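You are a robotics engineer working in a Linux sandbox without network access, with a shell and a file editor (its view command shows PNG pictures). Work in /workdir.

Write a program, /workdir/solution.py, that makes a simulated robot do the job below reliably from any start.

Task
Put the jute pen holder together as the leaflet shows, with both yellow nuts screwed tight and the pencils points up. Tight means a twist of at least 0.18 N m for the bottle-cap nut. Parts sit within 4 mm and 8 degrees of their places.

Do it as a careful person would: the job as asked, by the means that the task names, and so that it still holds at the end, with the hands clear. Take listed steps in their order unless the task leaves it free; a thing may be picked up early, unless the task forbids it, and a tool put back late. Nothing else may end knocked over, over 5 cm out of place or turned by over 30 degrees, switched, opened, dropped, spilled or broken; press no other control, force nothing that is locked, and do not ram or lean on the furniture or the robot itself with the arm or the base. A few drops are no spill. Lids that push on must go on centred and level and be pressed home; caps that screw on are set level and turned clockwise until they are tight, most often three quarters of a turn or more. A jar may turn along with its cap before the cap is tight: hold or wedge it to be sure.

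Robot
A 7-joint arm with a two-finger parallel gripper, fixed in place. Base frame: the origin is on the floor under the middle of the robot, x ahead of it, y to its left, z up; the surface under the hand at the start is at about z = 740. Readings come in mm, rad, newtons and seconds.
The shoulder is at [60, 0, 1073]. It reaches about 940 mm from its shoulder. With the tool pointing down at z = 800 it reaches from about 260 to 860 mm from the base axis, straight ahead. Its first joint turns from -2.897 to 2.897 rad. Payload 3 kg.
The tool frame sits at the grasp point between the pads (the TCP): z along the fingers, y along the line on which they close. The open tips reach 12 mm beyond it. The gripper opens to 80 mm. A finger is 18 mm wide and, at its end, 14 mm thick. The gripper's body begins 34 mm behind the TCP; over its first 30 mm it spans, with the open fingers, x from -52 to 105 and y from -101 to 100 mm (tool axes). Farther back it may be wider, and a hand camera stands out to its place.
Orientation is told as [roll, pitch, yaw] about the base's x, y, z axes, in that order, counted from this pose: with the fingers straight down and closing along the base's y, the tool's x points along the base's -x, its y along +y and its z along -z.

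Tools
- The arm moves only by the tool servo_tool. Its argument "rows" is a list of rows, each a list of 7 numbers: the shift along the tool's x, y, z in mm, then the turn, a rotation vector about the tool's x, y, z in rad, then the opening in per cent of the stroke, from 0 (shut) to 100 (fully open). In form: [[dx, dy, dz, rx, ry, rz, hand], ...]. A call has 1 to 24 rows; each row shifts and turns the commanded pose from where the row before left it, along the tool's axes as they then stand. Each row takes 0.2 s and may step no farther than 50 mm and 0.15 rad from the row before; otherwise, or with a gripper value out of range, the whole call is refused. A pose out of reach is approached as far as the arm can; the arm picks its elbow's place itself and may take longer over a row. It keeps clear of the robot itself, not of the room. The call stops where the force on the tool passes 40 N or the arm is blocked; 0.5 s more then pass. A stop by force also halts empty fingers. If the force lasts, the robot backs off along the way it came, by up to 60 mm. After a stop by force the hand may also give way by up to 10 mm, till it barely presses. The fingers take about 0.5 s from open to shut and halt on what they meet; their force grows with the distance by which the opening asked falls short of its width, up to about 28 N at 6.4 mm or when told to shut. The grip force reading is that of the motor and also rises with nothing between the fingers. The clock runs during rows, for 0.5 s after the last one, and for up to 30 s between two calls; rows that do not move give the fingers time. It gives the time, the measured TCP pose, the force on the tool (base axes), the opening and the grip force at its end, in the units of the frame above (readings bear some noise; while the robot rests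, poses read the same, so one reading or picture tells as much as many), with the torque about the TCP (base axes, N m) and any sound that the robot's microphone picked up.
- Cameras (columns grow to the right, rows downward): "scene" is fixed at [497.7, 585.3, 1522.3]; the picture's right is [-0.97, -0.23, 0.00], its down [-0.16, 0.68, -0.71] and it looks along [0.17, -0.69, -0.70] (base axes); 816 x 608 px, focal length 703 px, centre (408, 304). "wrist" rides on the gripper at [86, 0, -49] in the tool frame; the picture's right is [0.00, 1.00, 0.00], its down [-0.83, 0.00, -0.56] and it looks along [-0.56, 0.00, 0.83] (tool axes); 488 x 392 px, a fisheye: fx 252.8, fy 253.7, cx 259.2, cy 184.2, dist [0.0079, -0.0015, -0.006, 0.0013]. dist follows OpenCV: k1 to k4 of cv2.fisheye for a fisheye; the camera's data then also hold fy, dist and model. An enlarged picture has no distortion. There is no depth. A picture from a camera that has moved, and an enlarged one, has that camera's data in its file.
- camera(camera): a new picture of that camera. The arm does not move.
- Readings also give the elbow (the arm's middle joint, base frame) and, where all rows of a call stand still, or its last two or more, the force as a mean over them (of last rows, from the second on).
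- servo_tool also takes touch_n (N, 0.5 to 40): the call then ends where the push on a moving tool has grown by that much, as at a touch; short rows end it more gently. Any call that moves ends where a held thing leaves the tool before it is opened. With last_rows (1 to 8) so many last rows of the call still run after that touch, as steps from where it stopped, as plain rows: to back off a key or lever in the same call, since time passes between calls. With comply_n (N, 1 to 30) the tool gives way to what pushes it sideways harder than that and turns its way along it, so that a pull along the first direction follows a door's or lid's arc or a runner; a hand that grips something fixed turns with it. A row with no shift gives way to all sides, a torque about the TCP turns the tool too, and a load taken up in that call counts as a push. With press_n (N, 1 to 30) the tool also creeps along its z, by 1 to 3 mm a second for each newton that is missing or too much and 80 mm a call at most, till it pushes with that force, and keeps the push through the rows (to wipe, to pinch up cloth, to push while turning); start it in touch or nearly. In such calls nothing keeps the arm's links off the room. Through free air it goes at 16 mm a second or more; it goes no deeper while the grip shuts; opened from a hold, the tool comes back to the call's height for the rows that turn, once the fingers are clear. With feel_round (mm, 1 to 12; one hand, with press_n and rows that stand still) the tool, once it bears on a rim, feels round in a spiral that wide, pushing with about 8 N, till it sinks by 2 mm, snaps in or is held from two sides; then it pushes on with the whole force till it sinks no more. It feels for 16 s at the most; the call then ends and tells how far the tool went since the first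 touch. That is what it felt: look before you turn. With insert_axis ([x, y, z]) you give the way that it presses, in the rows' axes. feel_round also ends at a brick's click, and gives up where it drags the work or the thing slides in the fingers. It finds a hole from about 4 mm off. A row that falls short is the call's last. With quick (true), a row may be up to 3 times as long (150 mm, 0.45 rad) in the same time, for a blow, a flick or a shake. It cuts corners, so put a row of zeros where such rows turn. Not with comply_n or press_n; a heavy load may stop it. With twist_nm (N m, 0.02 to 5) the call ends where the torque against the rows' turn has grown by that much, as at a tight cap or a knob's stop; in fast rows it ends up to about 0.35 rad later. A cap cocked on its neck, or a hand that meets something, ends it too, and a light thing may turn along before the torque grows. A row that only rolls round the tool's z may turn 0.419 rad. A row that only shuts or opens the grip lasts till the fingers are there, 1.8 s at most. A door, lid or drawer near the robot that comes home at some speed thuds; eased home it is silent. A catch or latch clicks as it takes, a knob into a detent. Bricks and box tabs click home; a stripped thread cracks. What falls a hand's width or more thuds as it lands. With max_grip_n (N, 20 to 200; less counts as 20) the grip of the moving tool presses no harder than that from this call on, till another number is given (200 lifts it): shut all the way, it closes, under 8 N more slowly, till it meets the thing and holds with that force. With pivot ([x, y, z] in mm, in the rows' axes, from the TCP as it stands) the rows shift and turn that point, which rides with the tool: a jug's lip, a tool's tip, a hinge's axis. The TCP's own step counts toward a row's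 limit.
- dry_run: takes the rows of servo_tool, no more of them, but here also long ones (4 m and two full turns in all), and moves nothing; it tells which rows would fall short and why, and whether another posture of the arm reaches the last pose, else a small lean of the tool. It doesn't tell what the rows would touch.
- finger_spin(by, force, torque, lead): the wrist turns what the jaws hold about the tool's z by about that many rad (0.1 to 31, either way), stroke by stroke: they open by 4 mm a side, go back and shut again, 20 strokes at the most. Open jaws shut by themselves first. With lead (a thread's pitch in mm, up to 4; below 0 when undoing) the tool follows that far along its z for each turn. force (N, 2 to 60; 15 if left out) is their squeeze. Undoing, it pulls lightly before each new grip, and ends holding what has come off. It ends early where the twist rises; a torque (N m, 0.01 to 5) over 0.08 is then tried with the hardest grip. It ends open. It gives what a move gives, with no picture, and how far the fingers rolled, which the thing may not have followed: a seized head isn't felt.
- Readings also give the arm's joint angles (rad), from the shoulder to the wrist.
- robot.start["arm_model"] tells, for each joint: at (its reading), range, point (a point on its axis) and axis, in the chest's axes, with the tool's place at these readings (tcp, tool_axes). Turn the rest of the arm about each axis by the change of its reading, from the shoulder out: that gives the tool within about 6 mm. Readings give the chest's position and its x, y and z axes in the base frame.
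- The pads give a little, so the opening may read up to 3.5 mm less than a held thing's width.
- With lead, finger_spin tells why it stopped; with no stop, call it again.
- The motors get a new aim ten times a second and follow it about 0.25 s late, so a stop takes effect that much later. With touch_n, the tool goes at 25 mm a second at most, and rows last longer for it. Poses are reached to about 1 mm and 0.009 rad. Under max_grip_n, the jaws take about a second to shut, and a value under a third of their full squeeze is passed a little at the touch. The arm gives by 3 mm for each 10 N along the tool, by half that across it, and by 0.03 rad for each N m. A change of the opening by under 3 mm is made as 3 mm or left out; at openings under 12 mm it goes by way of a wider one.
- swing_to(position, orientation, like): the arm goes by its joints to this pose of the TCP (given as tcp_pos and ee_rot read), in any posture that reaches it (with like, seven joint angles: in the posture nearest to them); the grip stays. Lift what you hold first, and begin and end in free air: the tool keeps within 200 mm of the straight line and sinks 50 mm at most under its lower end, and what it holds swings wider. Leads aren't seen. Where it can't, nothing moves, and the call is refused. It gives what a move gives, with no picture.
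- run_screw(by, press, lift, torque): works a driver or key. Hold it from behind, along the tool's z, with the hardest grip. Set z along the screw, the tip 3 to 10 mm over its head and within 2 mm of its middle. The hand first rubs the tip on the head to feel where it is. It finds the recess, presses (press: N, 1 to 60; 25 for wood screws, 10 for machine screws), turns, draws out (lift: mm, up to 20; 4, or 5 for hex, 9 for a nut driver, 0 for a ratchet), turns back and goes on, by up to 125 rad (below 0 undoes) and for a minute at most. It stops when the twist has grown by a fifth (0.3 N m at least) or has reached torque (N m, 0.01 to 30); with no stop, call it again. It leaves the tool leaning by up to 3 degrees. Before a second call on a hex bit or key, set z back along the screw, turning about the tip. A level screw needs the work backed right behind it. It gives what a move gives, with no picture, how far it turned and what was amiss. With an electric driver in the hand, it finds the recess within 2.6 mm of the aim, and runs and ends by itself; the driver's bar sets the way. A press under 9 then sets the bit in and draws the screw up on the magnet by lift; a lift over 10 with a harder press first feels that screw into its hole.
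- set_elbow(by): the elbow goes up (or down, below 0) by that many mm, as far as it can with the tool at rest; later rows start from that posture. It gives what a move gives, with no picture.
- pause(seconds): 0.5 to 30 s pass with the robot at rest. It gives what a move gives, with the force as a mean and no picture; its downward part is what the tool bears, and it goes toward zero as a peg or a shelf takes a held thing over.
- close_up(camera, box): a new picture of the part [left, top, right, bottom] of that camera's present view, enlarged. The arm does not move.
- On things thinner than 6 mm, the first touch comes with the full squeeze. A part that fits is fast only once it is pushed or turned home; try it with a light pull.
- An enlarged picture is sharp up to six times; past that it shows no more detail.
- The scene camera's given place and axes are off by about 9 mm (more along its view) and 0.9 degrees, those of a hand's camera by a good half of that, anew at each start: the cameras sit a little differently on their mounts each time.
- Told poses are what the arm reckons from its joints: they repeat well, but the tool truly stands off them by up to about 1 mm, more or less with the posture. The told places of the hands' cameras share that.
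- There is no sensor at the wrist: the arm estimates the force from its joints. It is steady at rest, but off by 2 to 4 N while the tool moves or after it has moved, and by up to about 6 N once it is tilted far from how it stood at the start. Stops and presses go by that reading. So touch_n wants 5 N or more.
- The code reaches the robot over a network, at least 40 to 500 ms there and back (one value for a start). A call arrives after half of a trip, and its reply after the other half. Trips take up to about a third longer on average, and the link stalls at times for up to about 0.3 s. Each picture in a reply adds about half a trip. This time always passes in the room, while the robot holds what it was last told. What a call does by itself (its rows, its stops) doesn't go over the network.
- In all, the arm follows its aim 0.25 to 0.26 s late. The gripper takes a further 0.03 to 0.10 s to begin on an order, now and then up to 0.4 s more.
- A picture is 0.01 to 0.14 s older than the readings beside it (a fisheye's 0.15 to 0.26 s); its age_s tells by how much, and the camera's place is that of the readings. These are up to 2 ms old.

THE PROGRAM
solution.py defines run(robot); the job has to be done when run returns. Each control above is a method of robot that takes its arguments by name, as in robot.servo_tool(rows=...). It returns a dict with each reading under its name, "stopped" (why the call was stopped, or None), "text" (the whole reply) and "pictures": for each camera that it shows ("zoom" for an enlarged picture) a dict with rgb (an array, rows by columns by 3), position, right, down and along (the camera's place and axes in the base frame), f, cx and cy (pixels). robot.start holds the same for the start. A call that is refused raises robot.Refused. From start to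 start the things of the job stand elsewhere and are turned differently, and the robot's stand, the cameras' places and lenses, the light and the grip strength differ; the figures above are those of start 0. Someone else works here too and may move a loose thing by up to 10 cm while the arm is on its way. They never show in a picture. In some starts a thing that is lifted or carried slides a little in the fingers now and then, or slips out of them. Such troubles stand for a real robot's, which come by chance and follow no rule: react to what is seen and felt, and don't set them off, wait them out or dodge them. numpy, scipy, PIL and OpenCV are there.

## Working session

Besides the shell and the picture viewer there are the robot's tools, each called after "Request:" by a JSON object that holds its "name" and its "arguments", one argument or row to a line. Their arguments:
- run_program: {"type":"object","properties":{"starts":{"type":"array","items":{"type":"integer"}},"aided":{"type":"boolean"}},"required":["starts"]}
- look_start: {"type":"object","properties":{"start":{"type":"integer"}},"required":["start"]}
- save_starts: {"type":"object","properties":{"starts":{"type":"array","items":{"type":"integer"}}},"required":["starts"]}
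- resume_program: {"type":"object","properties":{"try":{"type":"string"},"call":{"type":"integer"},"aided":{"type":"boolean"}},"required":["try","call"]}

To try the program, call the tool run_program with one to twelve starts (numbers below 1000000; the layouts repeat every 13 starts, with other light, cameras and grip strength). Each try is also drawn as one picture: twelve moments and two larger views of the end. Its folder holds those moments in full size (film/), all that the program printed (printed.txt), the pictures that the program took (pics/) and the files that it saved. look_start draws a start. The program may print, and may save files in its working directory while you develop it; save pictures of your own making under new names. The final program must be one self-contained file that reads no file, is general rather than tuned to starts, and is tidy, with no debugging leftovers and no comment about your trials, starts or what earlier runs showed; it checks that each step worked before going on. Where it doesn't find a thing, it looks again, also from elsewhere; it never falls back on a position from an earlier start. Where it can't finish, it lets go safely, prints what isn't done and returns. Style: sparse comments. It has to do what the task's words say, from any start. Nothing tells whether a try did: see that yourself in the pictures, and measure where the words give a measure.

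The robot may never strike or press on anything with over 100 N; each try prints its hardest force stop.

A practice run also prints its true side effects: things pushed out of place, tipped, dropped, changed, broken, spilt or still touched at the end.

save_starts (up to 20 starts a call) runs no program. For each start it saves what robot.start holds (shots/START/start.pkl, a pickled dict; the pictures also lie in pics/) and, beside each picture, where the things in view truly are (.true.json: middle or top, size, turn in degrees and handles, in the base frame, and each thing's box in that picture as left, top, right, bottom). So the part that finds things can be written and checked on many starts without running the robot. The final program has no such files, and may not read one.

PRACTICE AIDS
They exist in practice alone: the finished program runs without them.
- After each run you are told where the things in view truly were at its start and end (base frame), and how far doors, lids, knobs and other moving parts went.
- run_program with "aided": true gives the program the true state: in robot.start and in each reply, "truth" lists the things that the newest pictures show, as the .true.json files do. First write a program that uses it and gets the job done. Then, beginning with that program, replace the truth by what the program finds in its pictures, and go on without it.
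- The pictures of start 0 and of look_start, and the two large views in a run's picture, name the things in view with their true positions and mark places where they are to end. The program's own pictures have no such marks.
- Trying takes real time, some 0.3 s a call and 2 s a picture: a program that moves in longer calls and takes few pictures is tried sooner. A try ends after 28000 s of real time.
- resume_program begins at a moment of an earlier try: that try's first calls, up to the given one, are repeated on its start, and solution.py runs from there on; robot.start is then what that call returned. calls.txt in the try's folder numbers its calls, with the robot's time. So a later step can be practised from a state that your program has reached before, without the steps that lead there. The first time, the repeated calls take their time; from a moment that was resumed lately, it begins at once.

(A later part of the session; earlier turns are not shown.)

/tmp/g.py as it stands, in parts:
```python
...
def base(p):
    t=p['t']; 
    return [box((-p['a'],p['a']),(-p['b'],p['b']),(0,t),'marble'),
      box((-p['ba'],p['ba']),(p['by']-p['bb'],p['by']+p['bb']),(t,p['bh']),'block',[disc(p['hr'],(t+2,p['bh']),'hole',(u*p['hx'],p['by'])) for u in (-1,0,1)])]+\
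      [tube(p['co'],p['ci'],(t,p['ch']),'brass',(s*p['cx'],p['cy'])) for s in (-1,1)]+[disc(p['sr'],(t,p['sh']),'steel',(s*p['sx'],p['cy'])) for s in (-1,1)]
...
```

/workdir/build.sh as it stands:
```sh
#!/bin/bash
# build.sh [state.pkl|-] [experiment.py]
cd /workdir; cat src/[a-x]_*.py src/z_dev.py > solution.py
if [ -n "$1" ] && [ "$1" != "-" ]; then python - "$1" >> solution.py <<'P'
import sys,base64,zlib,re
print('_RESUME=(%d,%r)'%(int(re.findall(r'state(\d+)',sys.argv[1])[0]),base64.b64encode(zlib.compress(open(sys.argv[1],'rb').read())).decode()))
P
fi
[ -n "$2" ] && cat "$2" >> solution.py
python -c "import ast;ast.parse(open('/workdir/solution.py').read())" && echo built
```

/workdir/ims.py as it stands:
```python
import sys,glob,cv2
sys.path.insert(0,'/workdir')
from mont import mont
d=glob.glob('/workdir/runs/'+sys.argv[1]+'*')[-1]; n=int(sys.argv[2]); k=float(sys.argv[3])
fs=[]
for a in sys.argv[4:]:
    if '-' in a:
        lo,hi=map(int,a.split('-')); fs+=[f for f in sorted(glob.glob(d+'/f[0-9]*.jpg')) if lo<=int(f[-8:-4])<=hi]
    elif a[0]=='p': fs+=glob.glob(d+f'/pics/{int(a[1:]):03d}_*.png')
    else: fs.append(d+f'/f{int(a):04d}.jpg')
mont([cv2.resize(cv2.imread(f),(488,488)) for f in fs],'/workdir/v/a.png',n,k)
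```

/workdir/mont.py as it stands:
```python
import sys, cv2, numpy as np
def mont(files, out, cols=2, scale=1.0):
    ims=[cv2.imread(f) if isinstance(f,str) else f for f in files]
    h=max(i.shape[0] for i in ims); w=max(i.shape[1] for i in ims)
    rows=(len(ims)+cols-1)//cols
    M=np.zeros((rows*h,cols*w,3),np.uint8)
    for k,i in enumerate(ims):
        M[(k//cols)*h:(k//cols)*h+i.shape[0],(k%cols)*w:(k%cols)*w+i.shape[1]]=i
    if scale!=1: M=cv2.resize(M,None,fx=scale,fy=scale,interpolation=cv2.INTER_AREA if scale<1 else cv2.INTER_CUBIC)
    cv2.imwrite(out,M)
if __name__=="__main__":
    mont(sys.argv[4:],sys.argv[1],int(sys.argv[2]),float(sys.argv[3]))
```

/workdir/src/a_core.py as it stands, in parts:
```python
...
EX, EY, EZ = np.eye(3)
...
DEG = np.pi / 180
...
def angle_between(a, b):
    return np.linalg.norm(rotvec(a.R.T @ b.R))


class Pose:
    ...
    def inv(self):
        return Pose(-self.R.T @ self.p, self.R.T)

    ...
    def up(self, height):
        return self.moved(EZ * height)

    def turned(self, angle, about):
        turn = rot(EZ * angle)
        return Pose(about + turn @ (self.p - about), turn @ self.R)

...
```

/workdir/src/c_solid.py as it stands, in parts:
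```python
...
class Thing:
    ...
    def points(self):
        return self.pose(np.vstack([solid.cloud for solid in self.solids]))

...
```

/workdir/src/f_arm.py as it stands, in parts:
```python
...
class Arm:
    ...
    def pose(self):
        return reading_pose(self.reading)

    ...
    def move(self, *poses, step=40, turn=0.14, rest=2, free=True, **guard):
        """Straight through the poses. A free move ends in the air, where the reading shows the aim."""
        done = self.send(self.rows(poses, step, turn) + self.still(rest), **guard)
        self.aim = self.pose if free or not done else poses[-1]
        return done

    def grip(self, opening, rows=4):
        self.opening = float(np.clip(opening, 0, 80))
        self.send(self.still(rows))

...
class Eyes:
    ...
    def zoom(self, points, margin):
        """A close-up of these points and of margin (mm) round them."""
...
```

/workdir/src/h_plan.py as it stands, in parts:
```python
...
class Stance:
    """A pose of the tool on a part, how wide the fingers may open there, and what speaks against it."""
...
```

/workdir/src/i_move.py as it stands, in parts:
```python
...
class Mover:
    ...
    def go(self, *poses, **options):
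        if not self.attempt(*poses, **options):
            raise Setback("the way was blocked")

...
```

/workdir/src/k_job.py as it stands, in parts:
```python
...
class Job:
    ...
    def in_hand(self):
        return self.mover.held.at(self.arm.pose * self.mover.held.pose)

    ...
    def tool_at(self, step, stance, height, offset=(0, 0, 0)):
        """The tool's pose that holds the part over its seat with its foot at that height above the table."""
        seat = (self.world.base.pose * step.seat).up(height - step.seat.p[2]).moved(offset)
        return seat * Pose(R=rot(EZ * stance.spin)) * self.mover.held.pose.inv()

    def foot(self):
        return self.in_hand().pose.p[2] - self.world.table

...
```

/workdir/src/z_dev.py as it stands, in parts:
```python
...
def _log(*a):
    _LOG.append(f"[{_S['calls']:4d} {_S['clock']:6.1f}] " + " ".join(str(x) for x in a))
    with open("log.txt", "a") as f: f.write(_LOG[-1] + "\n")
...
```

```bash
cd /workdir && cat runs/013_start1/log.txt | cut -c1-700; python ims.py 013_start1 3 0.8 230-244
```

```text
[ 229    0.0] seat [ 175.19 -553.41  796.81] base yaw 176.24488625882373 table 740.8059821741289
[ 229    0.0] nut [ 175.19 -552.78  823.06] [-0.01  0.01  1.  ]
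[ 230    0.0]     fit nut            sh 0.36 d [ 0.19 -0.08 -0.13] deg [ 0. -0. -0.] 0.1s
[ 230    0.0]     fit base           sh 0.56 d [ 0.13 -0.45 -0.08] deg [-0. -0. -0.] 0.3s
[ 230    0.0]   sight (66, 'base') foot 82.4 offset [ 0.13 -0.45 -0.08]
[ 230    0.0]      TRUTH {'name': 'marble pen holder base', 'centre': [281.0, -543.0, 773.0], 'size': [250.0, 110.0, 66.0], 'yaw': 176.0, 'tilt': 0, 'foot_top_z': [740.0, 806.0]}
[ 230    0.0]      TRUTH {'name': 'tall twine-wound can', 'centre': [313.0, -562.0, 816.0], 'size': [50.0, 50.0, 117.0], 'yaw': 19.0, 'tilt': 0, 'foot_top_z': [758.0, 875.0]}
[ 230    0.0]      TRUTH {'name': 'short twine-wound can', 'centre': [247.0, -558.0, 793.0], 'size': [50.0, 50.0, 70.0], 'yaw': -112.0, 'tilt': 0, 'foot_top_z': [758.0, 828.0]}
[ 230    0.0]      TRUTH {'name': 'white cotton reel', 'centre': [384.0, -566.0, 775.0], 'size': [27.0, 27.0, 34.0], 'yaw': 62.0, 'tilt': 0, 'foot_top_z': [758.0, 792.0]}
[ 230    0.0]      TRUTH {'name': 'white cotton reel', 'centre': [175.0, -552.0, 775.0], 'size': [27.0, 27.0, 34.0], 'yaw': -165.0, 'tilt': 0, 'foot_top_z': [758.0, 792.0]}
[ 230    0.0]      TRUTH {'name': 'plywood yoke', 'centre': [280.0, -561.0, 794.0], 'size': [242.0, 68.0, 5.0], 'yaw': 176.0, 'tilt': 0, 'foot_top_z': [792.0, 797.0]}
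[ 230    0.0]      TRUTH {'name': 'bottle-cap nut', 'centre': [175.0, -553.0, 830.0], 'size': [30.0, 30.0, 15.0], 'yaw': 172.0, 'tilt': 1, 'foot_top_z': [822.0, 838.0]}
[ 231  326.9]       move ok err [-0.42 -0.55  0.04] mrad [ 5.  0. -0.] F [1.6, 0.6, 0.2] 
[ 232  328.6]   stopped: stopped in row 5: the force on the tool changed by as much as was asked; the commanded pose now lies on the ro F [0.8, 1.6, 1.8] T [-0.12, 0.06, 0.28]
[ 232  328.6]       move STOP err [-0.62 -0.65 10.94] mrad [ 5.  0. -0.] F [0.8, 1.6, 1.8] touch
[ 232  328.6] foot 64.86075551261524 [0.8, 1.6, 1.8] [-0.12, 0.06, 0.28]
[ 233  328.6]      TRUTH {'name': 'bottle-cap nut', 'centre': [175.0, -554.0, 813.0], 'size': [30.0, 30.0, 15.0], 'yaw': 172.0, 'tilt': 0, 'foot_top_z': [805.0, 820.0]}
[ 234  330.6] turn 0 True foot 64.56 [-0.3, 1.9, 0.5] [-0.31, 0.05, 0.11] 29.2
[ 235  330.6]      TRUTH {'name': 'bottle-cap nut', 'centre': [176.0, -554.0, 812.0], 'size': [30.0, 30.0, 15.0], 'yaw': 152.0, 'tilt': 1, 'foot_top_z': [805.0, 820.0]}
[ 236  332.7] turn 1 True foot 64.86 [-0.4, 1.2, 0.6] [-0.21, -0.07, 0.1] 29.2
[ 237  334.8] turn 2 True foot 64.76 [-0.2, 1.0, -0.7] [-0.22, -0.07, 0.07] 29.2
[ 238  334.8]      TRUTH {'name': 'bottle-cap nut', 'centre': [175.0, -554.0, 812.0], 'size': [30.0, 30.0, 15.0], 'yaw': 112.0, 'tilt': 0, 'foot_top_z': [805.0, 820.0]}
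[ 239  336.9] turn 3 True foot 64.66 [-1.1, 3.8, 0.3] [-0.14, -0.11, 0.16] 29.2
[ 240  338.8] turn 4 True foot 65.36 [1.5, 1.9, 1.2] [-0.18, 0.23, 0.02] 29.2
[ 241  338.8]      TRUTH {'name': 'bottle-cap nut', 'centre': [175.0, -555.0, 813.0], 'size': [30.0, 30.0, 15.0], 'yaw': 72.0, 'tilt': 1, 'foot_top_z': [805.0, 821.0]}
[ 242  340.8] turn 5 True foot 65.36 [0.1, 2.7, 0.5] [0.02, 0.03, 0.08] 29.2
[ 243  342.8] turn 6 True foot 65.26 [0.5, 1.3, 2.0] [-0.06, 0.03, 0.14] 29.2
[ 244  342.8]      TRUTH {'name': 'bottle-cap nut', 'centre': [175.0, -555.0, 813.0], 'size': [30.0, 30.0, 15.0], 'yaw': 32.0, 'tilt': 0, 'foot_top_z': [805.0, 821.0]}
[ 244  342.8] 1.86 times; it has an f, cx and cy of its own
```

View /workdir/v/a.png

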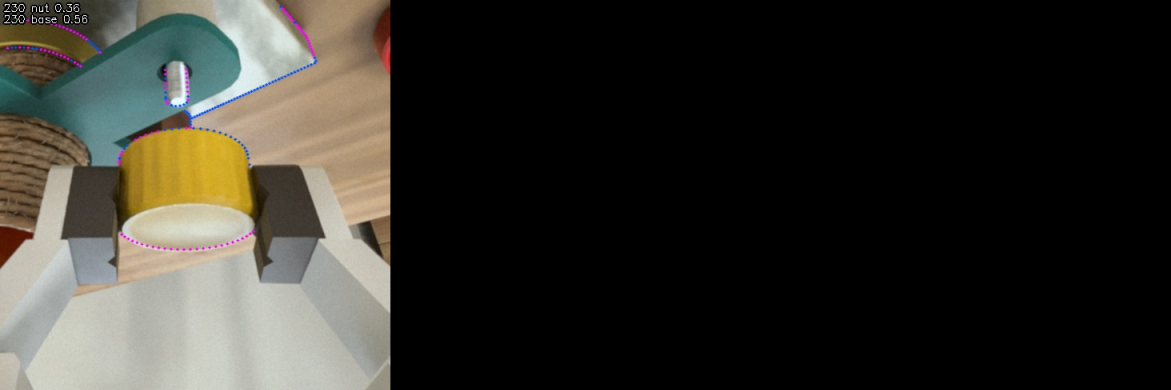

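```bash
cd /workdir && cat > x1.py <<'E'
def _truth(job, names=("nut",)):
    tr = _S["last"].get("truth") or []
    for t in tr:
        if any(n in t.get("name", "") for n in names): _log("     TRUTH", t["name"], t["centre"], t["yaw"], t["tilt"], t["foot_top_z"])
def _experiment(job):
    arm, mover, world = job.arm, job.mover, job.world
    step = job.left[0]
    seat = world.base.pose * step.seat
    held = job.in_hand()
    spin = (seat.inv() * held.pose).yaw
    st = Stance(None, spin, 0)
    mover.go(job.tool_at(step, st, 74), step=6)
    job.eyes.zoom([seat.p + EZ * 10, seat.p + EZ * 22], 18)
    for off in [(0, 1), (0, -3), (0, 4), (-3, 1), (3, 1), (0, 2.5), (0, -0.5), (0, 1)]:
        off = np.r_[off, 0.0]
        arm.move(job.tool_at(step, st, 69, off), step=6)
        arm.move(job.tool_at(step, st, 54, off), step=1.0, rest=1, touch_n=6)
        _log("OFF", off, "nut", job.in_hand().pose.p, "foot", round(job.foot(), 2), arm.reading["force"], arm.reading["torque"])
        a = arm.pose
        if off[1] == 1 and off[0] == 0:
            job.eyes.zoom([seat.p + EZ * 10, seat.p + EZ * 22], 18); _truth(job, ("nut", "reel"))
        arm.move(a.up(4), step=6, rest=0)
    arm.move(a, step=1, rest=1, touch_n=6)
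    axis = job.in_hand().pose.p
    down = [float(v) for v in -EZ @ arm.pose.R]
    for k in range(7):
        start = arm.aim
        done = arm.move(*[start.turned(-a * DEG, axis) for a in (5, 10, 15, 20)], rest=3, twist_nm=0.3, press_n=8, insert_axis=down)
        _log("turn", k, done, "nut", job.in_hand().pose.p, "foot", round(job.foot(), 2), arm.reading["force"], arm.reading["torque"], arm.width)
        if k == 0: _log(_S["last"]["text"])
        if k % 2 == 0: job.eyes.zoom(job.in_hand().points()[::20], 25); _truth(job)
        if not done: break
E
./build.sh runs/012_start1/state0229.pkl x1.py
```

```text
built
```

Request:
{"name": "resume_program", "arguments": {
  "try": "012_start1",
  "call": 229,
  "aided": true
}}

```text
start 1: the program ran to its end; ended at 377 s after 40 calls; force stops 0; side effects: ph nut0 is still touched; picture: runs/014_start1/film.png
truly, at the start (base frame, mm): marble pen holder base middle [281.0, -543.0, 773.0], turned 176.0 degrees; tall twine-wound can middle [551.0, -402.0, 798.0], turned 43.0 degrees; short twine-wound can middle [478.0, -555.0, 775.0], turned -91.0 degrees; white cotton reel middle [353.0, -367.0, 757.0], turned 56.0 degrees; white cotton reel middle [553.0, -591.0, 757.0], turned 168.0 degrees; plywood yoke middle [278.0, -686.0, 758.0], turned 178.0 degrees; red bangle middle [113.0, -444.0, 746.0], turned -2.0 degrees; green bangle middle [68.0, -548.0, 746.0], turned 11.0 degrees; green bangle middle [-15.0, -701.0, 746.0], turned -96.0 degrees; red bangle middle [129.0, -315.0, 746.0], turned 60.0 degrees; orange divider middle [485.0, -658.0, 772.0], turned 178.0 degrees; blue divider middle [483.0, -702.0, 772.0], turned 178.0 degrees; red colouring pencil middle [60.0,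 -653.0, 758.0], turned 88.0 degrees; yellow colouring pencil middle [59.0, -688.0, 758.0], turned -92.0 degrees; blue colouring pencil middle [62.0, -616.0, 758.0], turned -92.0 degrees; bottle-cap nut middle [264.0, -408.0, 747.0], turned 65.0 degrees
truly, at the end (base frame, mm): marble pen holder base middle [281.0, -542.0, 773.0], turned 176.0 degrees; tall twine-wound can middle [313.0, -561.0, 816.0], turned 18.0 degrees; short twine-wound can middle [247.0, -556.0, 793.0], turned -113.0 degrees; white cotton reel middle [384.0, -566.0, 775.0], turned 61.0 degrees; white cotton reel middle [175.0, -550.0, 775.0], turned -166.0 degrees; plywood yoke middle [280.0, -559.0, 794.0], turned 176.0 degrees; red bangle middle [113.0, -444.0, 746.0], turned -2.0 degrees; green bangle middle [68.0, -548.0, 746.0], turned 11.0 degrees; green bangle middle [-15.0, -701.0, 746.0], turned -96.0 degrees; red bangle middle [129.0, -315.0, 746.0], turned 60.0 degrees; orange divider middle [485.0, -658.0, 772.0], turned 178.0 degrees; blue divider middle [483.0, -702.0, 772.0], turned 178.0 degrees; red colouring pencil middle [60.0, -653.0, 758.0], turned 88.0 degrees; yellow colouring pencil middle [59.0, -688.0, 758.0], turned -92.0 degrees; blue colouring pencil middle [62.0, -616.0, 758.0], turned -92.0 degrees; bottle-cap nut middle [175.0, -551.0, 807.0], turned 36.0 degrees
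calls 269 clock 376.5 left 11 setbacks []
```

```bash
cd /workdir && cat runs/014_start1/log.txt | grep -v "  move \|stopped: stopped in row" | cut -c1-400; ls runs/014_start1/pics; cat ims.py
```

```text
[ 233  330.3] OFF [0. 1. 0.] nut [ 175.05 -551.76  800.46] foot 59.66 [0.1, 0.3, -0.5] [-0.12, 0.13, 0.15]
[ 234  330.3]      TRUTH white cotton reel [175.0, -551.0, 775.0] -166.0 0 [758.0, 792.0]
[ 234  330.3]      TRUTH bottle-cap nut [175.0, -552.0, 807.0] 173.0 0 [800.0, 815.0]
[ 234  330.3]      TRUTH bottle-cap nut [360.0, -421.0, 747.0] 93.0 0 [740.0, 755.0]
[ 237  334.4] OFF [ 0. -3.  0.] nut [ 175.26 -556.97  806.36] foot 65.56 [1.1, 0.7, 0.9] [-0.19, 0.18, 0.2]
[ 240  338.6] OFF [0. 4. 0.] nut [ 175.14 -549.04  806.36] foot 65.56 [-1.0, 0.3, 1.3] [-0.09, -0.05, 0.21]
[ 243  342.5] OFF [-3.  1.  0.] nut [ 172.52 -552.93  806.56] foot 65.76 [0.4, 1.2, 0.3] [-0.05, 0.14, 0.19]
[ 246  346.3] OFF [3. 1. 0.] nut [ 177.96 -552.81  806.47] foot 65.66 [0.5, 0.3, -0.1] [-0.06, 0.06, 0.05]
[ 249  350.9] OFF [0.  2.5 0. ] nut [ 175.05 -551.12  800.06] foot 59.26 [1.0, 1.3, 0.4] [-0.1, 0.11, 0.18]
[ 252  355.0] OFF [ 0.  -0.5  0. ] nut [ 175.07 -554.14  806.16] foot 65.36 [1.4, 0.7, 1.2] [-0.15, 0.22, 0.13]
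[ 255  359.1] OFF [0. 1. 0.] nut [ 175.07 -552.19  805.47] foot 64.66 [1.5, 1.3, -0.5] [-0.1, 0.25, 0.25]
[ 256  359.1]      TRUTH white cotton reel [175.0, -550.0, 775.0] -166.0 0 [758.0, 792.0]
[ 256  359.1]      TRUTH bottle-cap nut [175.0, -552.0, 813.0] 173.0 1 [805.0, 820.0]
[ 256  359.1]      TRUTH bottle-cap nut [360.0, -421.0, 747.0] 93.0 0 [740.0, 755.0]
[ 259  363.7] turn 0 True nut [ 174.17 -553.73  806.27] foot 65.46 [-2.5, 0.4, 7.2] [0.01, 0.26, 0.07] 29.2
[ 259  363.7] clock: 363.7
tcp_pos: [173.7, -554.1, 821.9]
ee_rot: [0.005, -0.168, 0.456]
force: [-2.5, 0.4, 7.2]
mean force: [-2.6, 0.53, 7.92]
torque: [0.01, 0.26, 0.07]
grip_width: 29.2
grasp_force: 27.5
joint angles: [-1.389, 0.476, -0.003, 2.11, 0.276, 0.627, -2.077]
elbow: [99.0, -215.1, 1316.1]
joints allow a turn about the tool's z of: [4.538, -2.443]
chest position: [-0.1, 0.2, 1073.0]
chest axes: [[1.0, 0.0, 0.0001], [0.0, 1.0, -0.0001], [-0.0001, 0.0001, 1.0]]
[ 260  363.7]      TRUTH bottle-cap nut [174.0, -554.0, 813.0] 153.0 1 [806.0, 821.0]
[ 260  363.7]      TRUTH bottle-cap nut [360.0, -421.0, 747.0] 93.0 0 [740.0, 755.0]
[ 261  365.7] turn 1 True nut [ 174.54 -554.02  806.27] foot 65.46 [-3.1, 1.3, 8.7] [-0.09, -0.01, 0.09] 28.9
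[ 262  367.7] turn 2 True nut [ 174.58 -553.58  806.27] foot 65.46 [-0.7, 1.9, 6.9] [-0.23, 0.2, 0.02] 28.9
[ 263  367.7]      TRUTH bottle-cap nut [174.0, -553.0, 813.0] 113.0 1 [806.0, 821.0]
[ 263  367.7]      TRUTH bottle-cap nut [360.0, -421.0, 747.0] 93.0 0 [740.0, 755.0]
[ 264  370.1] turn 3 True nut [ 174.32 -553.47  806.37] foot 65.56 [-2.2, -0.2, 7.9] [-0.06, 0.1, 0.01] 28.9
[ 265  372.1] turn 4 True nut [ 174.51 -552.75  806.37] foot 65.56 [-3.5, 1.9, 8.3] [-0.17, -0.06, 0.1] 28.9
[ 266  372.1]      TRUTH bottle-cap nut [174.0, -553.0, 813.0] 73.0 0 [806.0, 821.0]
[ 266  372.1]      TRUTH bottle-cap nut [360.0, -421.0, 747.0] 93.0 0 [740.0, 755.0]
[ 267  374.1] turn 5 True nut [ 175.31 -551.61  800.46] foot 59.66 [-1.4, 7.6, 7.6] [-0.14, -0.02, -0.04] 28.9
[ 268  376.5] turn 6 True nut [ 175.02 -551.87  800.36] foot 59.56 [-1.7, 4.5, 8.4] [0.02, 0.22, 0.12] 28.9
[ 269  376.5]      TRUTH bottle-cap nut [175.0, -551.0, 807.0] 36.0 0 [800.0, 815.0]
[ 269  376.5]      TRUTH bottle-cap nut [360.0, -421.0, 747.0] 93.0 0 [740.0, 755.0]
269_zoom.json
269_zoom.png
272_zoom.json
272_zoom.png
296_zoom.json
296_zoom.png
300_zoom.json
300_zoom.png
303_zoom.json
303_zoom.png
306_zoom.json
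306_zoom.png
309_zoom.json
309_zoom.png
import sys,glob,cv2
sys.path.insert(0,'/workdir')
from mont import mont
d=glob.glob('/workdir/runs/'+sys.argv[1]+'*')[-1]; n=int(sys.argv[2]); k=float(sys.argv[3])
fs=[]
for a in sys.argv[4:]:
    if '-' in a:
        lo,hi=map(int,a.split('-')); fs+=[f for f in sorted(glob.glob(d+'/f[0-9]*.jpg')) if lo<=int(f[-8:-4])<=hi]
    elif a[0]=='p': fs+=glob.glob(d+f'/pics/{int(a[1:]):03d}_*.png')
    else: fs.append(d+f'/f{int(a):04d}.jpg')
mont([cv2.resize(cv2.imread(f),(488,488)) for f in fs],'/workdir/v/a.png',n,k)
```

```bash
cd /workdir && cat > x1.py <<'E'
def _truth(job, names=("nut",)):
    tr = _S["last"].get("truth") or []
    for t in tr:
        if any(n in t.get("name", "") for n in names) and t["centre"][2] > 760: _log("     TRUTH", t["name"], t["centre"], t["yaw"], t["tilt"], t["foot_top_z"])
def _experiment(job):
    arm, mover, world = job.arm, job.mover, job.world
    arm.reading = arm.robot.start; arm.aim = arm.pose
    axis = job.in_hand().pose.p + (0, 0.4, 0)
    axis = np.array([175.0, -551.3, 0])
    down = [float(v) for v in -EZ @ arm.pose.R]
    for stroke in range(8):
        arm.grip(38, 2)
        start = arm.pose
        arm.move(*[start.turned(a * DEG, axis) for a in range(7, 141, 7)], rest=2)
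        arm.grip(16, 2)
        _log("regrip", arm.width, job.in_hand().pose.p)
        for k in range(4):
            start = arm.aim
            done = arm.move(*[start.turned(-a * DEG, axis) for a in (7, 14, 21, 28, 35)], rest=3, free=False, twist_nm=0.3, **(dict(press_n=4, insert_axis=down) if stroke < 1 else {}))
            if stroke < 1: arm.aim = arm.pose
            _log("turn", stroke, k, done, "nut", job.in_hand().pose.p, "foot", round(job.foot(), 2), arm.reading["force"], arm.reading["torque"], arm.width)
            if not done: _log(_S["last"]["text"]); break
        job.eyes.zoom(job.in_hand().points()[::20], 25); _truth(job, ("nut", "base"))
        if not done: break
    for t in (0.3, 0.45):
        start = arm.aim
        done = arm.move(*[start.turned(-a * DEG, axis) for a in range(2, 30, 2)], rest=3, free=False, twist_nm=t)
        _log("again", done, "turned", np.degrees(angle_between(start, arm.pose)), "foot", round(job.foot(), 2), arm.reading["force"], arm.reading["torque"], arm.width)
        _log(_S["last"]["text"][:400])
        job.eyes.zoom(job.in_hand().points()[::20], 25); _truth(job, ("nut", "base"))
    arm.grip(38, 2)
    arm.move(arm.pose.up(30))
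    job.eyes.zoom(axis + EZ * 804, 25); _truth(job, ("nut", "base"))
E
./build.sh runs/012_start1/state0229.pkl x1.py
```

```text
built
```

Request:
{"name": "resume_program", "arguments": {
  "try": "014_start1",
  "call": 269,
  "aided": true
}}

```text
start 1: the program ran to its end; ended at 424 s after 23 calls; force stops 0; side effects: none; picture: runs/015_start1/film.png
truly, at the start (base frame, mm): marble pen holder base middle [281.0, -543.0, 773.0], turned 176.0 degrees; tall twine-wound can middle [551.0, -402.0, 798.0], turned 43.0 degrees; short twine-wound can middle [478.0, -555.0, 775.0], turned -91.0 degrees; white cotton reel middle [353.0, -367.0, 757.0], turned 56.0 degrees; white cotton reel middle [553.0, -591.0, 757.0], turned 168.0 degrees; plywood yoke middle [278.0, -686.0, 758.0], turned 178.0 degrees; red bangle middle [113.0, -444.0, 746.0], turned -2.0 degrees; green bangle middle [68.0, -548.0, 746.0], turned 11.0 degrees; green bangle middle [-15.0, -701.0, 746.0], turned -96.0 degrees; red bangle middle [129.0, -315.0, 746.0], turned 60.0 degrees; orange divider middle [485.0, -658.0, 772.0], turned 178.0 degrees; blue divider middle [483.0, -702.0, 772.0], turned 178.0 degrees; red colouring pencil middle [60.0, -653.0, 758.0], turned 88.0 degrees; yellow colouring pencil middle [59.0, -688.0, 758.0], turned -92.0 degrees; blue colouring pencil middle [62.0, -616.0, 758.0], turned -92.0 degrees; bottle-cap nut middle [264.0, -408.0, 747.0], turned 65.0 degrees
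truly, at the end (base frame, mm): marble pen holder base middle [280.0, -542.0, 773.0], turned 175.0 degrees; tall twine-wound can middle [312.0, -560.0, 816.0], turned 18.0 degrees; short twine-wound can middle [246.0, -555.0, 793.0], turned -113.0 degrees; white cotton reel middle [174.0, -549.0, 775.0], turned -166.0 degrees; plywood yoke middle [279.0, -559.0, 794.0], turned 175.0 degrees; red bangle middle [113.0, -444.0, 746.0], turned -2.0 degrees; green bangle middle [68.0, -548.0, 746.0], turned 11.0 degrees; green bangle middle [-15.0, -701.0, 746.0], turned -96.0 degrees; red bangle middle [129.0, -315.0, 746.0], turned 60.0 degrees; blue divider middle [483.0, -702.0, 772.0], turned 178.0 degrees; red colouring pencil middle [60.0, -653.0, 758.0], turned 88.0 degrees; yellow colouring pencil middle [59.0, -688.0, 758.0], turned -92.0 degrees; blue colouring pencil middle [62.0, -616.0, 758.0], turned -92.0 degrees; bottle-cap nut middle [174.0, -549.0, 806.0], turned 64.0 degrees; bottle-cap nut middle [360.0, -421.0, 747.0], turned 93.0 degrees; pink poster colour jar middle [-100.0, -646.0, 763.0], turned 178.0 degrees
calls 252 clock 423.8 left 11 setbacks []
```

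```bash
cd /workdir && cat runs/015_start1/log.txt | grep -v "  move \|^joint\|^elbow\|^chest" | cut -c1-400; ls runs/015_start1/pics
```

```text
[ 230  378.2]       grip (38, 2) -> 37.8 0.0 F [0.5, 0.2, -1.0]
[ 232  384.3]       grip (16, 2) -> 28.6 28.2 F [-0.5, 2.4, -0.2]
[ 232  384.3] regrip 28.6 [ 176.12 -551.34  796.26]
[ 233  386.9] turn 0 0 True nut [ 176.51 -551.89  796.16] foot 55.36 [-0.6, 2.4, 4.5] [-0.03, 0.1, 0.16] 28.6
[ 234  389.1] turn 0 1 True nut [ 176.48 -552.61  796.06] foot 55.26 [4.1, 1.7, 4.2] [-0.09, 0.15, 0.09] 28.9
[ 235  391.3] turn 0 2 True nut [ 176.14 -553.29  796.07] foot 55.26 [4.5, 4.3, 3.3] [-0.25, 0.36, 0.12] 28.6
[ 236  393.4] turn 0 3 True nut [ 175.45 -553.48  795.96] foot 55.16 [4.6, 4.8, 2.4] [-0.11, 0.04, 0.14] 28.6
[ 237  393.4]      TRUTH marble pen holder base [281.0, -543.0, 773.0] 176.0 0 [740.0, 806.0]
[ 237  393.4]      TRUTH bottle-cap nut [175.0, -552.0, 807.0] -107.0 0 [799.0, 814.0]
[ 238  395.1]       grip (38, 2) -> 37.8 0.0 F [-0.1, 1.0, 0.2]
[ 240  401.2]       grip (16, 2) -> 29.4 27.5 F [0.8, -1.1, 2.6]
[ 240  401.2] regrip 29.4 [ 173.57 -550.49  794.96]
[ 241  403.4] turn 1 0 True nut [ 173.47 -550.12  794.86] foot 54.06 [-1.2, -4.6, -0.6] [0.16, 0.11, 0.07] 29.4
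[ 242  406.7] turn 1 1 True nut [ 173.79 -548.92  795.16] foot 54.36 [-5.6, -1.5, 0.1] [-0.22, -0.13, 0.22] 29.4
[ 243  408.9] turn 1 2 True nut [ 173.93 -548.49  795.06] foot 54.25 [-6.8, 1.1, 1.3] [-0.23, 0.09, 0.03] 29.4
[ 244  410.5]   stopped: stopped in row 5: the torque grew by the amount asked; the commanded pose is now the measured one F [-1.4, -0.3, -0.4] T [-0.26, -0.01, 0.06]
[ 244  410.5] turn 1 3 False nut [ 174.3  -548.35  794.96] foot 54.15 [-1.4, -0.3, -0.4] [-0.26, -0.01, 0.06] 29.4
[ 244  410.5] clock: 410.5
tcp_pos: [174.2, -548.1, 810.6]
ee_rot: [0.002, -0.147, -1.475]
force: [-1.4, -0.3, -0.4]
torque: [-0.26, -0.01, 0.06]
grip_width: 29.4
grasp_force: 28.7
stopped in row 5: the torque grew by the amount asked; the commanded pose is now the measured one
[ 245  410.5]      TRUTH marble pen holder base [280.0, -542.0, 773.0] 175.0 0 [740.0, 806.0]
[ 245  410.5]      TRUTH bottle-cap nut [174.0, -549.0, 807.0] 120.0 0 [799.0, 814.0]
[ 246  416.5] again True turned 27.961778741065245 foot 53.75 [-4.6, 1.5, 1.2] [-0.28, -0.12, 0.16] 29.4
[ 246  416.5] clock: 416.5
tcp_pos: [174.5, -548.0, 810.2]
ee_rot: [0.002, -0.142, -1.963]
force: [-4.6, 1.5, 1.2]
mean force: [-4.51, 1.44, 1.13]
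torque: [-0.28, -0.12, 0.16]
grip_width: 29.4
grasp_force: 27.9
[ 247  416.5]      TRUTH marble pen holder base [280.0, -542.0, 773.0] 175.0 0 [740.0, 806.0]
[ 247  416.5]      TRUTH bottle-cap nut [174.0, -549.0, 807.0] 92.0 0 [799.0, 814.0]
[ 248  421.0] again True turned 28.07921193614209 foot 53.75 [-5.9, 5.7, -0.2] [-0.31, -0.14, 0.17] 29.4
[ 248  421.0] clock: 421.0
tcp_pos: [175.0, -548.4, 810.2]
ee_rot: [0.004, -0.14, -2.454]
force: [-5.9, 5.7, -0.2]
mean force: [-6.04, 5.68, 0.01]
torque: [-0.31, -0.14, 0.17]
grip_width: 29.4
grasp_force: 27.9
[ 249  421.0]      TRUTH marble pen holder base [280.0, -542.0, 773.0] 175.0 0 [740.0, 806.0]
[ 249  421.0]      TRUTH bottle-cap nut [174.0, -549.0, 806.0] 64.0 0 [799.0, 814.0]
[ 250  422.6]       grip (38, 2) -> 38.3 0.0 F [-0.9, 1.2, -0.8]
[ 252  423.8]      TRUTH marble pen holder base [280.0, -542.0, 773.0] 175.0 0 [740.0, 806.0]
[ 252  423.8]      TRUTH bottle-cap nut [174.0, -549.0, 806.0] 64.0 0 [799.0, 814.0]
310_zoom.json
310_zoom.png
319_zoom.json
319_zoom.png
328_zoom.json
328_zoom.png
330_zoom.json
330_zoom.png
332_zoom.json
332_zoom.png
336_zoom.json
336_zoom.png
```

```bash
cd /workdir && cat > x1.py <<'E'
def _truth(job, names=("nut",)):
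    tr = _S["last"].get("truth") or []
    for t in tr:
        if any(n in t.get("name", "") for n in names) and t["centre"][2] > 760: _log("     TRUTH", t["name"], t["centre"], t["yaw"], t["tilt"], t["foot_top_z"])
def _experiment(job):
    arm, mover, world = job.arm, job.mover, job.world
    step = job.left[0]
    seat = world.base.pose * step.seat
    st = Stance(None, (seat.inv() * job.in_hand().pose).yaw, 0)
    off = np.array([0, 1.2, 0])
    arm.move(job.tool_at(step, st, 69, off), step=6)
    arm.move(job.tool_at(step, st, 54, off), step=1.0, rest=1, touch_n=6)
    _log("foot", job.foot())
    axis = job.in_hand().pose.p
    home = arm.pose.up(-1.0)
    total, stops = 0, 0
    for stroke in range(12):
        path = [home.turned(-a * DEG, axis).up(-a / 360) for a in range(7, 141, 7)]
        done = arm.move(*path, rest=3, free=False, twist_nm=0.4)
        a = np.degrees(angle_between(home, arm.pose)); total += a
        _log("stroke", stroke, done, "turned", round(a), round(total), "nut", job.in_hand().pose.p, arm.reading["force"], arm.reading["torque"], arm.width)
        job.eyes.zoom(job.in_hand().points()[::20], 25); _truth(job, ("nut", "base"))
        stops = 0 if done else stops + 1
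        home = home.up(-a / 360)
        arm.grip(38, 3)
        arm.move(*[home.turned(-b * DEG, axis) for b in np.arange(a, 0, -7)], home, rest=2, free=False)
        arm.grip(16, 3)
        if stops == 2: break
    for k in range(1, 16):
        a = k * 1.5 if k < 10 else 13.5 + (k - 9) * 8
        arm.move(home.turned(-a * DEG, axis), rest=3, free=False, turn=0.05)
        _log("creep", a, "is", round(np.degrees(angle_between(home, arm.pose)), 2), arm.reading["force"], arm.reading["torque"], arm.width)
        if k % 3 == 0: job.eyes.zoom(job.in_hand().points()[::20], 25); _truth(job, ("nut", "base"))
    arm.grip(38, 3); _log(arm.reading["torque"])
    arm.move(arm.pose.up(30))
    job.eyes.zoom(axis, 25); _truth(job, ("nut", "base"))
E
./build.sh runs/012_start1/state0229.pkl x1.py
```

```text
built
```

Request:
{"name": "resume_program", "arguments": {
  "try": "012_start1",
  "call": 229,
  "aided": true
}}

```text
start 1: the program ran to its end; ended at 468 s after 70 calls; force stops 0; side effects: none; picture: runs/016_start1/film.png
truly, at the start (base frame, mm): marble pen holder base middle [281.0, -543.0, 773.0], turned 176.0 degrees; tall twine-wound can middle [551.0, -402.0, 798.0], turned 43.0 degrees; short twine-wound can middle [478.0, -555.0, 775.0], turned -91.0 degrees; white cotton reel middle [353.0, -367.0, 757.0], turned 56.0 degrees; white cotton reel middle [553.0, -591.0, 757.0], turned 168.0 degrees; plywood yoke middle [278.0, -686.0, 758.0], turned 178.0 degrees; red bangle middle [113.0, -444.0, 746.0], turned -2.0 degrees; green bangle middle [68.0, -548.0, 746.0], turned 11.0 degrees; green bangle middle [-15.0, -701.0, 746.0], turned -96.0 degrees; red bangle middle [129.0, -315.0, 746.0], turned 60.0 degrees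; orange divider middle [485.0, -658.0, 772.0], turned 178.0 degrees; blue divider middle [483.0, -702.0, 772.0], turned 178.0 degrees; red colouring pencil middle [60.0, -653.0, 758.0], turned 88.0 degrees; yellow colouring pencil middle [59.0, -688.0, 758.0], turned -92.0 degrees; blue colouring pencil middle [62.0, -616.0, 758.0], turned -92.0 degrees; bottle-cap nut middle [264.0, -408.0, 747.0], turned 65.0 degrees
truly, at the end (base frame, mm): marble pen holder base middle [280.0, -543.0, 773.0], turned 176.0 degrees; tall twine-wound can middle [313.0, -562.0, 816.0], turned 18.0 degrees; short twine-wound can middle [246.0, -558.0, 793.0], turned -112.0 degrees; white cotton reel middle [174.0, -552.0, 775.0], turned -166.0 degrees; plywood yoke middle [280.0, -561.0, 794.0], turned 176.0 degrees; red bangle middle [113.0, -444.0, 746.0], turned -2.0 degrees; green bangle middle [68.0, -548.0, 746.0], turned 11.0 degrees; green bangle middle [-15.0, -701.0, 746.0], turned -96.0 degrees; red bangle middle [129.0, -315.0, 746.0], turned 60.0 degrees; orange divider middle [485.0, -658.0, 772.0], turned 178.0 degrees; blue divider middle [483.0, -702.0, 772.0], turned 178.0 degrees; red colouring pencil middle [60.0, -653.0, 758.0], turned 88.0 degrees; yellow colouring pencil middle [59.0, -688.0, 758.0], turned -92.0 degrees; blue colouring pencil middle [62.0, -616.0, 758.0], turned -92.0 degrees; bottle-cap nut middle [175.0, -552.0, 804.0], turned 151.0 degrees; bottle-cap nut middle [360.0, -421.0, 747.0], turned 93.0 degrees
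calls 299 clock 468.3 left 11 setbacks []
```

```bash
cd /workdir && cat $(ls -d runs/*/ | tail -1)log.txt | grep -v "  move \|^joint\|^elbow\|^chest" | cut -c1-200
```

```text
[ 231  329.0]   stopped: stopped in row 10: the force on the tool changed by as much as was asked; the commanded pose now lies on the r F [0.8, 3.5, 1.3] T [-0.04, 0.15, 0.18]
[ 231  329.0] foot 59.561232833239615
[ 232  334.2] stroke 0 True turned 140 140 nut [ 174.84 -551.95  799.97] [-0.1, 5.7, -2.0] [-0.27, -0.21, 0.14] 29.2
[ 233  334.2]      TRUTH marble pen holder base [281.0, -543.0, 773.0] 176.0 0 [740.0, 806.0]
[ 233  334.2]      TRUTH bottle-cap nut [175.0, -552.0, 807.0] 32.0 0 [799.0, 815.0]
[ 234  336.1]       grip (38, 3) -> 38.1 0.1 F [-0.6, 2.0, -1.4]
[ 236  342.8]       grip (16, 3) -> 28.6 28.2 F [0.1, 1.4, -1.2]
[ 237  348.4] stroke 1 True turned 140 281 nut [ 174.93 -551.04  799.07] [1.3, 3.9, -1.1] [-0.07, 0.29, 0.01] 28.6
[ 238  348.4]      TRUTH marble pen holder base [281.0, -543.0, 773.0] 176.0 0 [740.0, 806.0]
[ 238  348.4]      TRUTH bottle-cap nut [175.0, -552.0, 807.0] -108.0 0 [799.0, 814.0]
[ 239  349.8]       grip (38, 3) -> 38.6 0.1 F [0.2, 0.6, 0.9]
[ 241  356.6]       grip (16, 3) -> 29.2 28.3 F [-0.1, 2.0, 0.9]
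[ 242  361.7] stroke 2 True turned 140 421 nut [ 174.91 -551.81  799.07] [0.3, 4.5, 0.9] [-0.2, -0.19, 0.06] 29.2
[ 243  361.7]      TRUTH marble pen holder base [281.0, -543.0, 773.0] 176.0 0 [740.0, 806.0]
[ 243  361.7]      TRUTH bottle-cap nut [175.0, -552.0, 806.0] 111.0 0 [799.0, 814.0]
[ 244  363.0]       grip (38, 3) -> 38.1 0.0 F [0.5, -0.6, 0.2]
[ 246  369.7]       grip (16, 3) -> 29.2 28.2 F [1.2, -1.9, -0.9]
[ 247  374.9] stroke 3 True turned 140 561 nut [ 174.5  -551.48  799.57] [-1.3, 3.8, -0.4] [-0.17, -0.09, 0.13] 29.2
[ 248  374.9]      TRUTH marble pen holder base [280.0, -543.0, 773.0] 176.0 0 [740.0, 806.0]
[ 248  374.9]      TRUTH bottle-cap nut [174.0, -552.0, 806.0] -29.0 0 [798.0, 813.0]
[ 249  376.1]       grip (38, 3) -> 38.1 0.1 F [-0.5, 0.7, -0.7]
[ 251  383.2]       grip (16, 3) -> 28.6 27.8 F [1.0, 1.1, -0.6]
[ 252  389.2] stroke 4 True turned 140 701 nut [ 174.64 -551.55  799.27] [1.5, 5.1, -0.6] [-0.24, 0.06, 0.04] 28.6
[ 253  389.2]      TRUTH marble pen holder base [280.0, -543.0, 773.0] 176.0 0 [740.0, 806.0]
[ 253  389.2]      TRUTH bottle-cap nut [174.0, -552.0, 805.0] -170.0 0 [798.0, 813.0]
[ 254  391.0]       grip (38, 3) -> 38.6 0.1 F [1.1, 1.2, -0.9]
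[ 256  397.8]       grip (16, 3) -> 29.2 27.5 F [-0.4, 0.0, 0.0]
[ 257  402.9] stroke 5 True turned 140 841 nut [ 174.6  -551.43  798.87] [1.3, 5.0, 0.5] [-0.23, 0.25, 0.1] 29.2
[ 258  402.9]      TRUTH marble pen holder base [280.0, -543.0, 773.0] 176.0 0 [740.0, 806.0]
[ 258  402.9]      TRUTH bottle-cap nut [174.0, -552.0, 805.0] 50.0 0 [798.0, 813.0]
[ 259  404.4]       grip (38, 3) -> 38.1 0.1 F [0.2, 1.0, -1.1]
[ 261  411.1]       grip (16, 3) -> 29.2 28.0 F [0.6, 0.3, 0.0]
[ 262  416.3] stroke 6 True turned 140 981 nut [ 174.41 -551.01  799.37] [-0.8, 6.1, -1.0] [-0.33, -0.1, 0.05] 29.2
[ 263  416.3]      TRUTH marble pen holder base [280.0, -543.0, 773.0] 176.0 0 [740.0, 806.0]
[ 263  416.3]      TRUTH bottle-cap nut [174.0, -552.0, 805.0] -90.0 0 [797.0, 812.0]
[ 264  417.7]       grip (38, 3) -> 38.1 0.0 F [-1.0, 1.6, 0.0]
[ 266  424.4]       grip (16, 3) -> 28.6 28.1 F [-0.3, 0.2, -1.3]
[ 267  429.2]   stopped: stopped in row 16: the torque grew by the amount asked; the commanded pose is now the measured one F [2.1, 2.3, -0.7] T [-0.39, 0.13, -0.04]
[ 267  429.2] stroke 7 False turned 102 1083 nut [ 173.64 -551.23  799.47] [2.1, 2.3, -0.7] [-0.39, 0.13, -0.04] 28.6
[ 268  429.2]      TRUTH marble pen holder base [280.0, -543.0, 773.0] 176.0 0 [740.0, 806.0]
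[ 268  429.2]      TRUTH bottle-cap nut [174.0, -552.0, 804.0] 169.0 0 [797.0, 812.0]
[ 269  430.6]       grip (38, 3) -> 38.6 0.1 F [0.0, 0.4, -0.2]
[ 271  436.2]       grip (16, 3) -> 29.4 28.0 F [-1.4, 0.8, -0.1]
[ 272  437.7]   stopped: stopped in row 3: the torque grew by the amount asked; the commanded pose is now the measured one F [0.1, 0.2, -0.4] T [0.04, -0.03, 0.07]
[ 272  437.7] stroke 8 False turned 17 1100 nut [ 174.52 -551.98  795.97] [0.1, 0.2, -0.4] [0.04, -0.03, 0.07] 28.6
[ 273  437.7]      TRUTH marble pen holder base [280.0, -543.0, 773.0] 176.0 0 [740.0, 806.0]
[ 273  437.7]      TRUTH bottle-cap nut [174.0, -552.0, 804.0] 164.0 0 [797.0, 812.0]
[ 274  439.2]       grip (38, 3) -> 38.6 0.0 F [0.9, 0.4, -0.6]
[ 276  442.3]       grip (16, 3) -> 29.4 28.0 F [-1.8, 0.7, 1.0]
[ 277  443.6] creep 1.5 is 0.64 [-0.3, -0.4, 0.5] [-0.09, -0.11, 0.49] 29.4
[ 278  445.0] creep 3.0 is 2.04 [0.3, -0.6, 0.0] [0.16, 0.19, 0.4] 29.4
[ 279  446.4] creep 4.5 is 3.73 [0.8, 0.0, -0.5] [-0.09, -0.03, 0.37] 29.4
[ 280  446.4]      TRUTH marble pen holder base [280.0, -543.0, 773.0] 176.0 0 [740.0, 806.0]
[ 280  446.4]      TRUTH bottle-cap nut [175.0, -552.0, 804.0] 164.0 0 [797.0, 812.0]
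[ 281  447.9] creep 6.0 is 4.95 [2.2, -0.4, -0.8] [-0.07, 0.24, 0.39] 29.4
[ 282  449.3] creep 7.5 is 6.73 [0.5, 0.3, 1.0] [-0.16, 0.06, 0.34] 29.4
[ 283  450.6] creep 9.0 is 8.45 [0.8, -1.4, -1.1] [-0.02, 0.12, 0.4] 29.2
[ 284  450.6]      TRUTH marble pen holder base [280.0, -543.0, 773.0] 176.0 0 [740.0, 806.0]
[ 284  450.6]      TRUTH bottle-cap nut [175.0, -552.0, 804.0] 164.0 0 [797.0, 812.0]
[ 285  452.1] creep 10.5 is 9.84 [0.4, -0.3, -0.2] [0.1, 0.34, 0.24] 29.2
[ 286  453.4] creep 12.0 is 11.34 [0.9, -2.0, -0.8] [0.04, 0.14, 0.34] 28.9
[ 287  454.8] creep 13.5 is 12.83 [0.9, -0.6, -0.3] [-0.12, 0.08, 0.17] 28.9
[ 288  454.8]      TRUTH marble pen holder base [280.0, -543.0, 773.0] 176.0 0 [740.0, 806.0]
[ 288  454.8]      TRUTH bottle-cap nut [175.0, -552.0, 804.0] 164.0 0 [797.0, 812.0]
[ 289  456.6] creep 21.5 is 20.49 [-1.1, 0.3, 0.0] [-0.24, 0.09, 0.23] 28.6
[ 290  458.5] creep 29.5 is 28.11 [0.6, 0.9, 1.1] [-0.21, -0.04, 0.64] 28.6
[ 291  460.2] creep 37.5 is 36.6 [0.1, 1.9, 0.0] [0.05, 0.12, 0.49] 28.9
[ 292  460.2]      TRUTH marble pen holder base [280.0, -543.0, 773.0] 176.0 0 [740.0, 806.0]
[ 292  460.2]      TRUTH bottle-cap nut [175.0, -552.0, 804.0] 151.0 0 [797.0, 812.0]
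[ 293  462.2] creep 45.5 is 44.5 [1.2, 1.2, 1.0] [0.09, 0.08, 0.28] 29.4
[ 294  464.0] creep 53.5 is 53.03 [-1.5, -0.5, -0.1] [-0.32, -0.09, 0.31] 28.9
[ 295  465.7] creep 61.5 is 60.36 [0.1, 5.8, 0.4] [-0.31, -0.13, 0.54] 28.6
[ 296  465.7]      TRUTH marble pen holder base [280.0, -543.0, 773.0] 176.0 0 [740.0, 806.0]
[ 296  465.7]      TRUTH bottle-cap nut [175.0, -552.0, 804.0] 151.0 0 [797.0, 812.0]
[ 297  467.2]       grip (38, 3) -> 38.6 0.1 F [-0.2, 2.2, 0.0]
[ 297  467.2] [-0.24, -0.07, 0.12]
[ 299  468.3]      TRUTH marble pen holder base [280.0, -543.0, 773.0] 176.0 0 [740.0, 806.0]
[ 299  468.3]      TRUTH bottle-cap nut [175.0, -552.0, 804.0] 151.0 0 [797.0, 812.0]
```

```bash
cd /workdir && cat replay.py dev.py | head -70; python ims.py 012_start1 2 1.2 170 213
```

```text
exec(open('/workdir/dev.py').read())
import time,re
_z=open('/workdir/src/z_dev.py').read()
exec(_z[_z.index('def _rich'):_z.index('def _stock')]); import pickle as _pk
def rundir(tag): return sorted(glob.glob('/workdir/runs/'+tag+'*'))[-1]
def load_run(tag):
    V,F=pickle.load(open(rundir(tag)+'/fits.pkl','rb')); return V,F
def view_of(d,corr=None,gains=None):
    pic=dict(d['pic']); pic['rgb']=cv2.imdecode(np.frombuffer(d['jpg'],np.uint8),1)
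    v=View(pic); v.rgb*=d['gains'] if gains is None else gains; v.tool=Pose(*d['tool']); v.width=d['width']; v.hand=Thing('hand',HAND+fingers(v.width),v.tool)
    v.camera=v.told.nudged(d['corr'] if corr is None else corr)
    if v.dist is not None: v.clear=v.uncovered([v.hand])
    return v
def job_of(tag,call=None):
    fs=sorted(glob.glob(rundir(tag)+'/state*.pkl'))
    f=fs[0] if call is None else [f for f in fs if int(f[-8:-4])<=call][-1]
    return _restore(None,open(f,'rb').read())
def wides(tag):
    V,F=load_run(tag); job=job_of(tag)
    return job,[view_of(V[k],job.eyes.correction,job.eyes.gains) for k in sorted(V) if 0<k<40 and V[k]['pic'].get('model')=='fisheye']
import pickle, sys, glob, json
sys.path.insert(0,'/workdir')
from mont import mont
for f in sorted(glob.glob('/workdir/src/[a-x]_*.py')): exec(compile(open(f).read(),f,'exec'))
def bgr(v): return np.ascontiguousarray(np.clip(v.rgb if hasattr(v,'rgb') else v,0,255).astype(np.uint8)[...,::-1])
def start(s): return pickle.load(open(f'/workdir/shots/{s}/start.pkl','rb'))
def mount_of(st): return reading_pose(st).inv()*View(st['pictures']['wrist']).told
np.set_printoptions(precision=3,suppress=True,linewidth=170)
def draw(view,camera,thing,others=(),im=None,step=2.0):
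    im=bgr(view) if im is None else im
    o=Outline(view,camera,thing,others,step)
    if len(o.uv):
        o.scan(1.0,14); o.match(np.zeros(len(o.uv)),0.4)
        for uv,w,of,s in zip(o.uv,o.weight,o.offset,o.scale):
            ok=w>0.12 and abs(of/s)<np.hypot(.4,.8/s)
            cv2.circle(im,(int(round(uv[0]*16)),int(round(uv[1]*16))),20,(255,80,0) if ok else (255,0,255),-1,cv2.LINE_AA,4)
    return im
from scipy.optimize import least_squares
def shapes(sol): return [s for solid in sol if solid.paint for s in (solid,*solid.holes)]
def dimfit(items,p0,sig,reaches=(3,1.5,1,0.7),step=1.5):
    """items: (view, f(p)->(camera,thing,others))"""
    keys=[k for k in p0 if sig.get(k,sig.get('*',0))>0]; p=dict(p0); S=np.array([sig.get(k,sig.get('*')) for k in keys]); x0=np.array([p0[k] for k in keys],float); x=x0.copy()
    def P(x): return {**p0,**dict(zip(keys,x))}
    for reach in reaches:
        J=[];r=[];w=[]
        for v,f in items:
            c,t,oth=f(P(x)); o=Outline(v,c,t,oth,step)
            if not len(o.uv): continue
            o.scan(reach,14); o.match(np.zeros(len(o.uv)),reach*.5)
            sh=shapes(t.solids); U=np.zeros_like(o.points)
            for i,s in enumerate(sh): m=o.shape==i; U[m]=s.pose.inv()(o.points[m])/s.half
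            cols=[]
            for d in np.eye(len(x))*1e-4:
                c2,t2,_=f(P(x+d)); Q=np.zeros_like(U)
                for i,s in enumerate(shapes(t2.solids)): m=o.shape==i; Q[m]=s.pose(U[m]*s.half)
                cols.append(((v.project(t2.pose(Q),c2)-o.uv)*o.normal).sum(1)/1e-4/o.scale)
            J.append(np.column_stack(cols)); r.append(o.offset/o.scale); w.append(o.weight)
        J=np.vstack(J); r=np.concatenate(r); w=np.concatenate(w); d=np.zeros(len(x))
        for n in (reach*.6,reach*.4,reach*.3,reach*.3,reach*.3):
            e=r-J@d; W=w/(1+(e/n)**2)**2/(2*n)**2
            d=np.linalg.solve((J.T*W)@J+np.diag(S**-2.),J.T@(W*r)-(x-x0)/S**2)
        x=x+d; e=r-J@d
    print('n',len(r),'med err',np.median(np.abs(e[w>.12])),'inl',np.mean((w>.12)&(np.abs(e)<.4)))
    return P(x)
def show(p): print({k:round(float(v),4 if abs(v)<.1 else 2) for k,v in p.items()})
```

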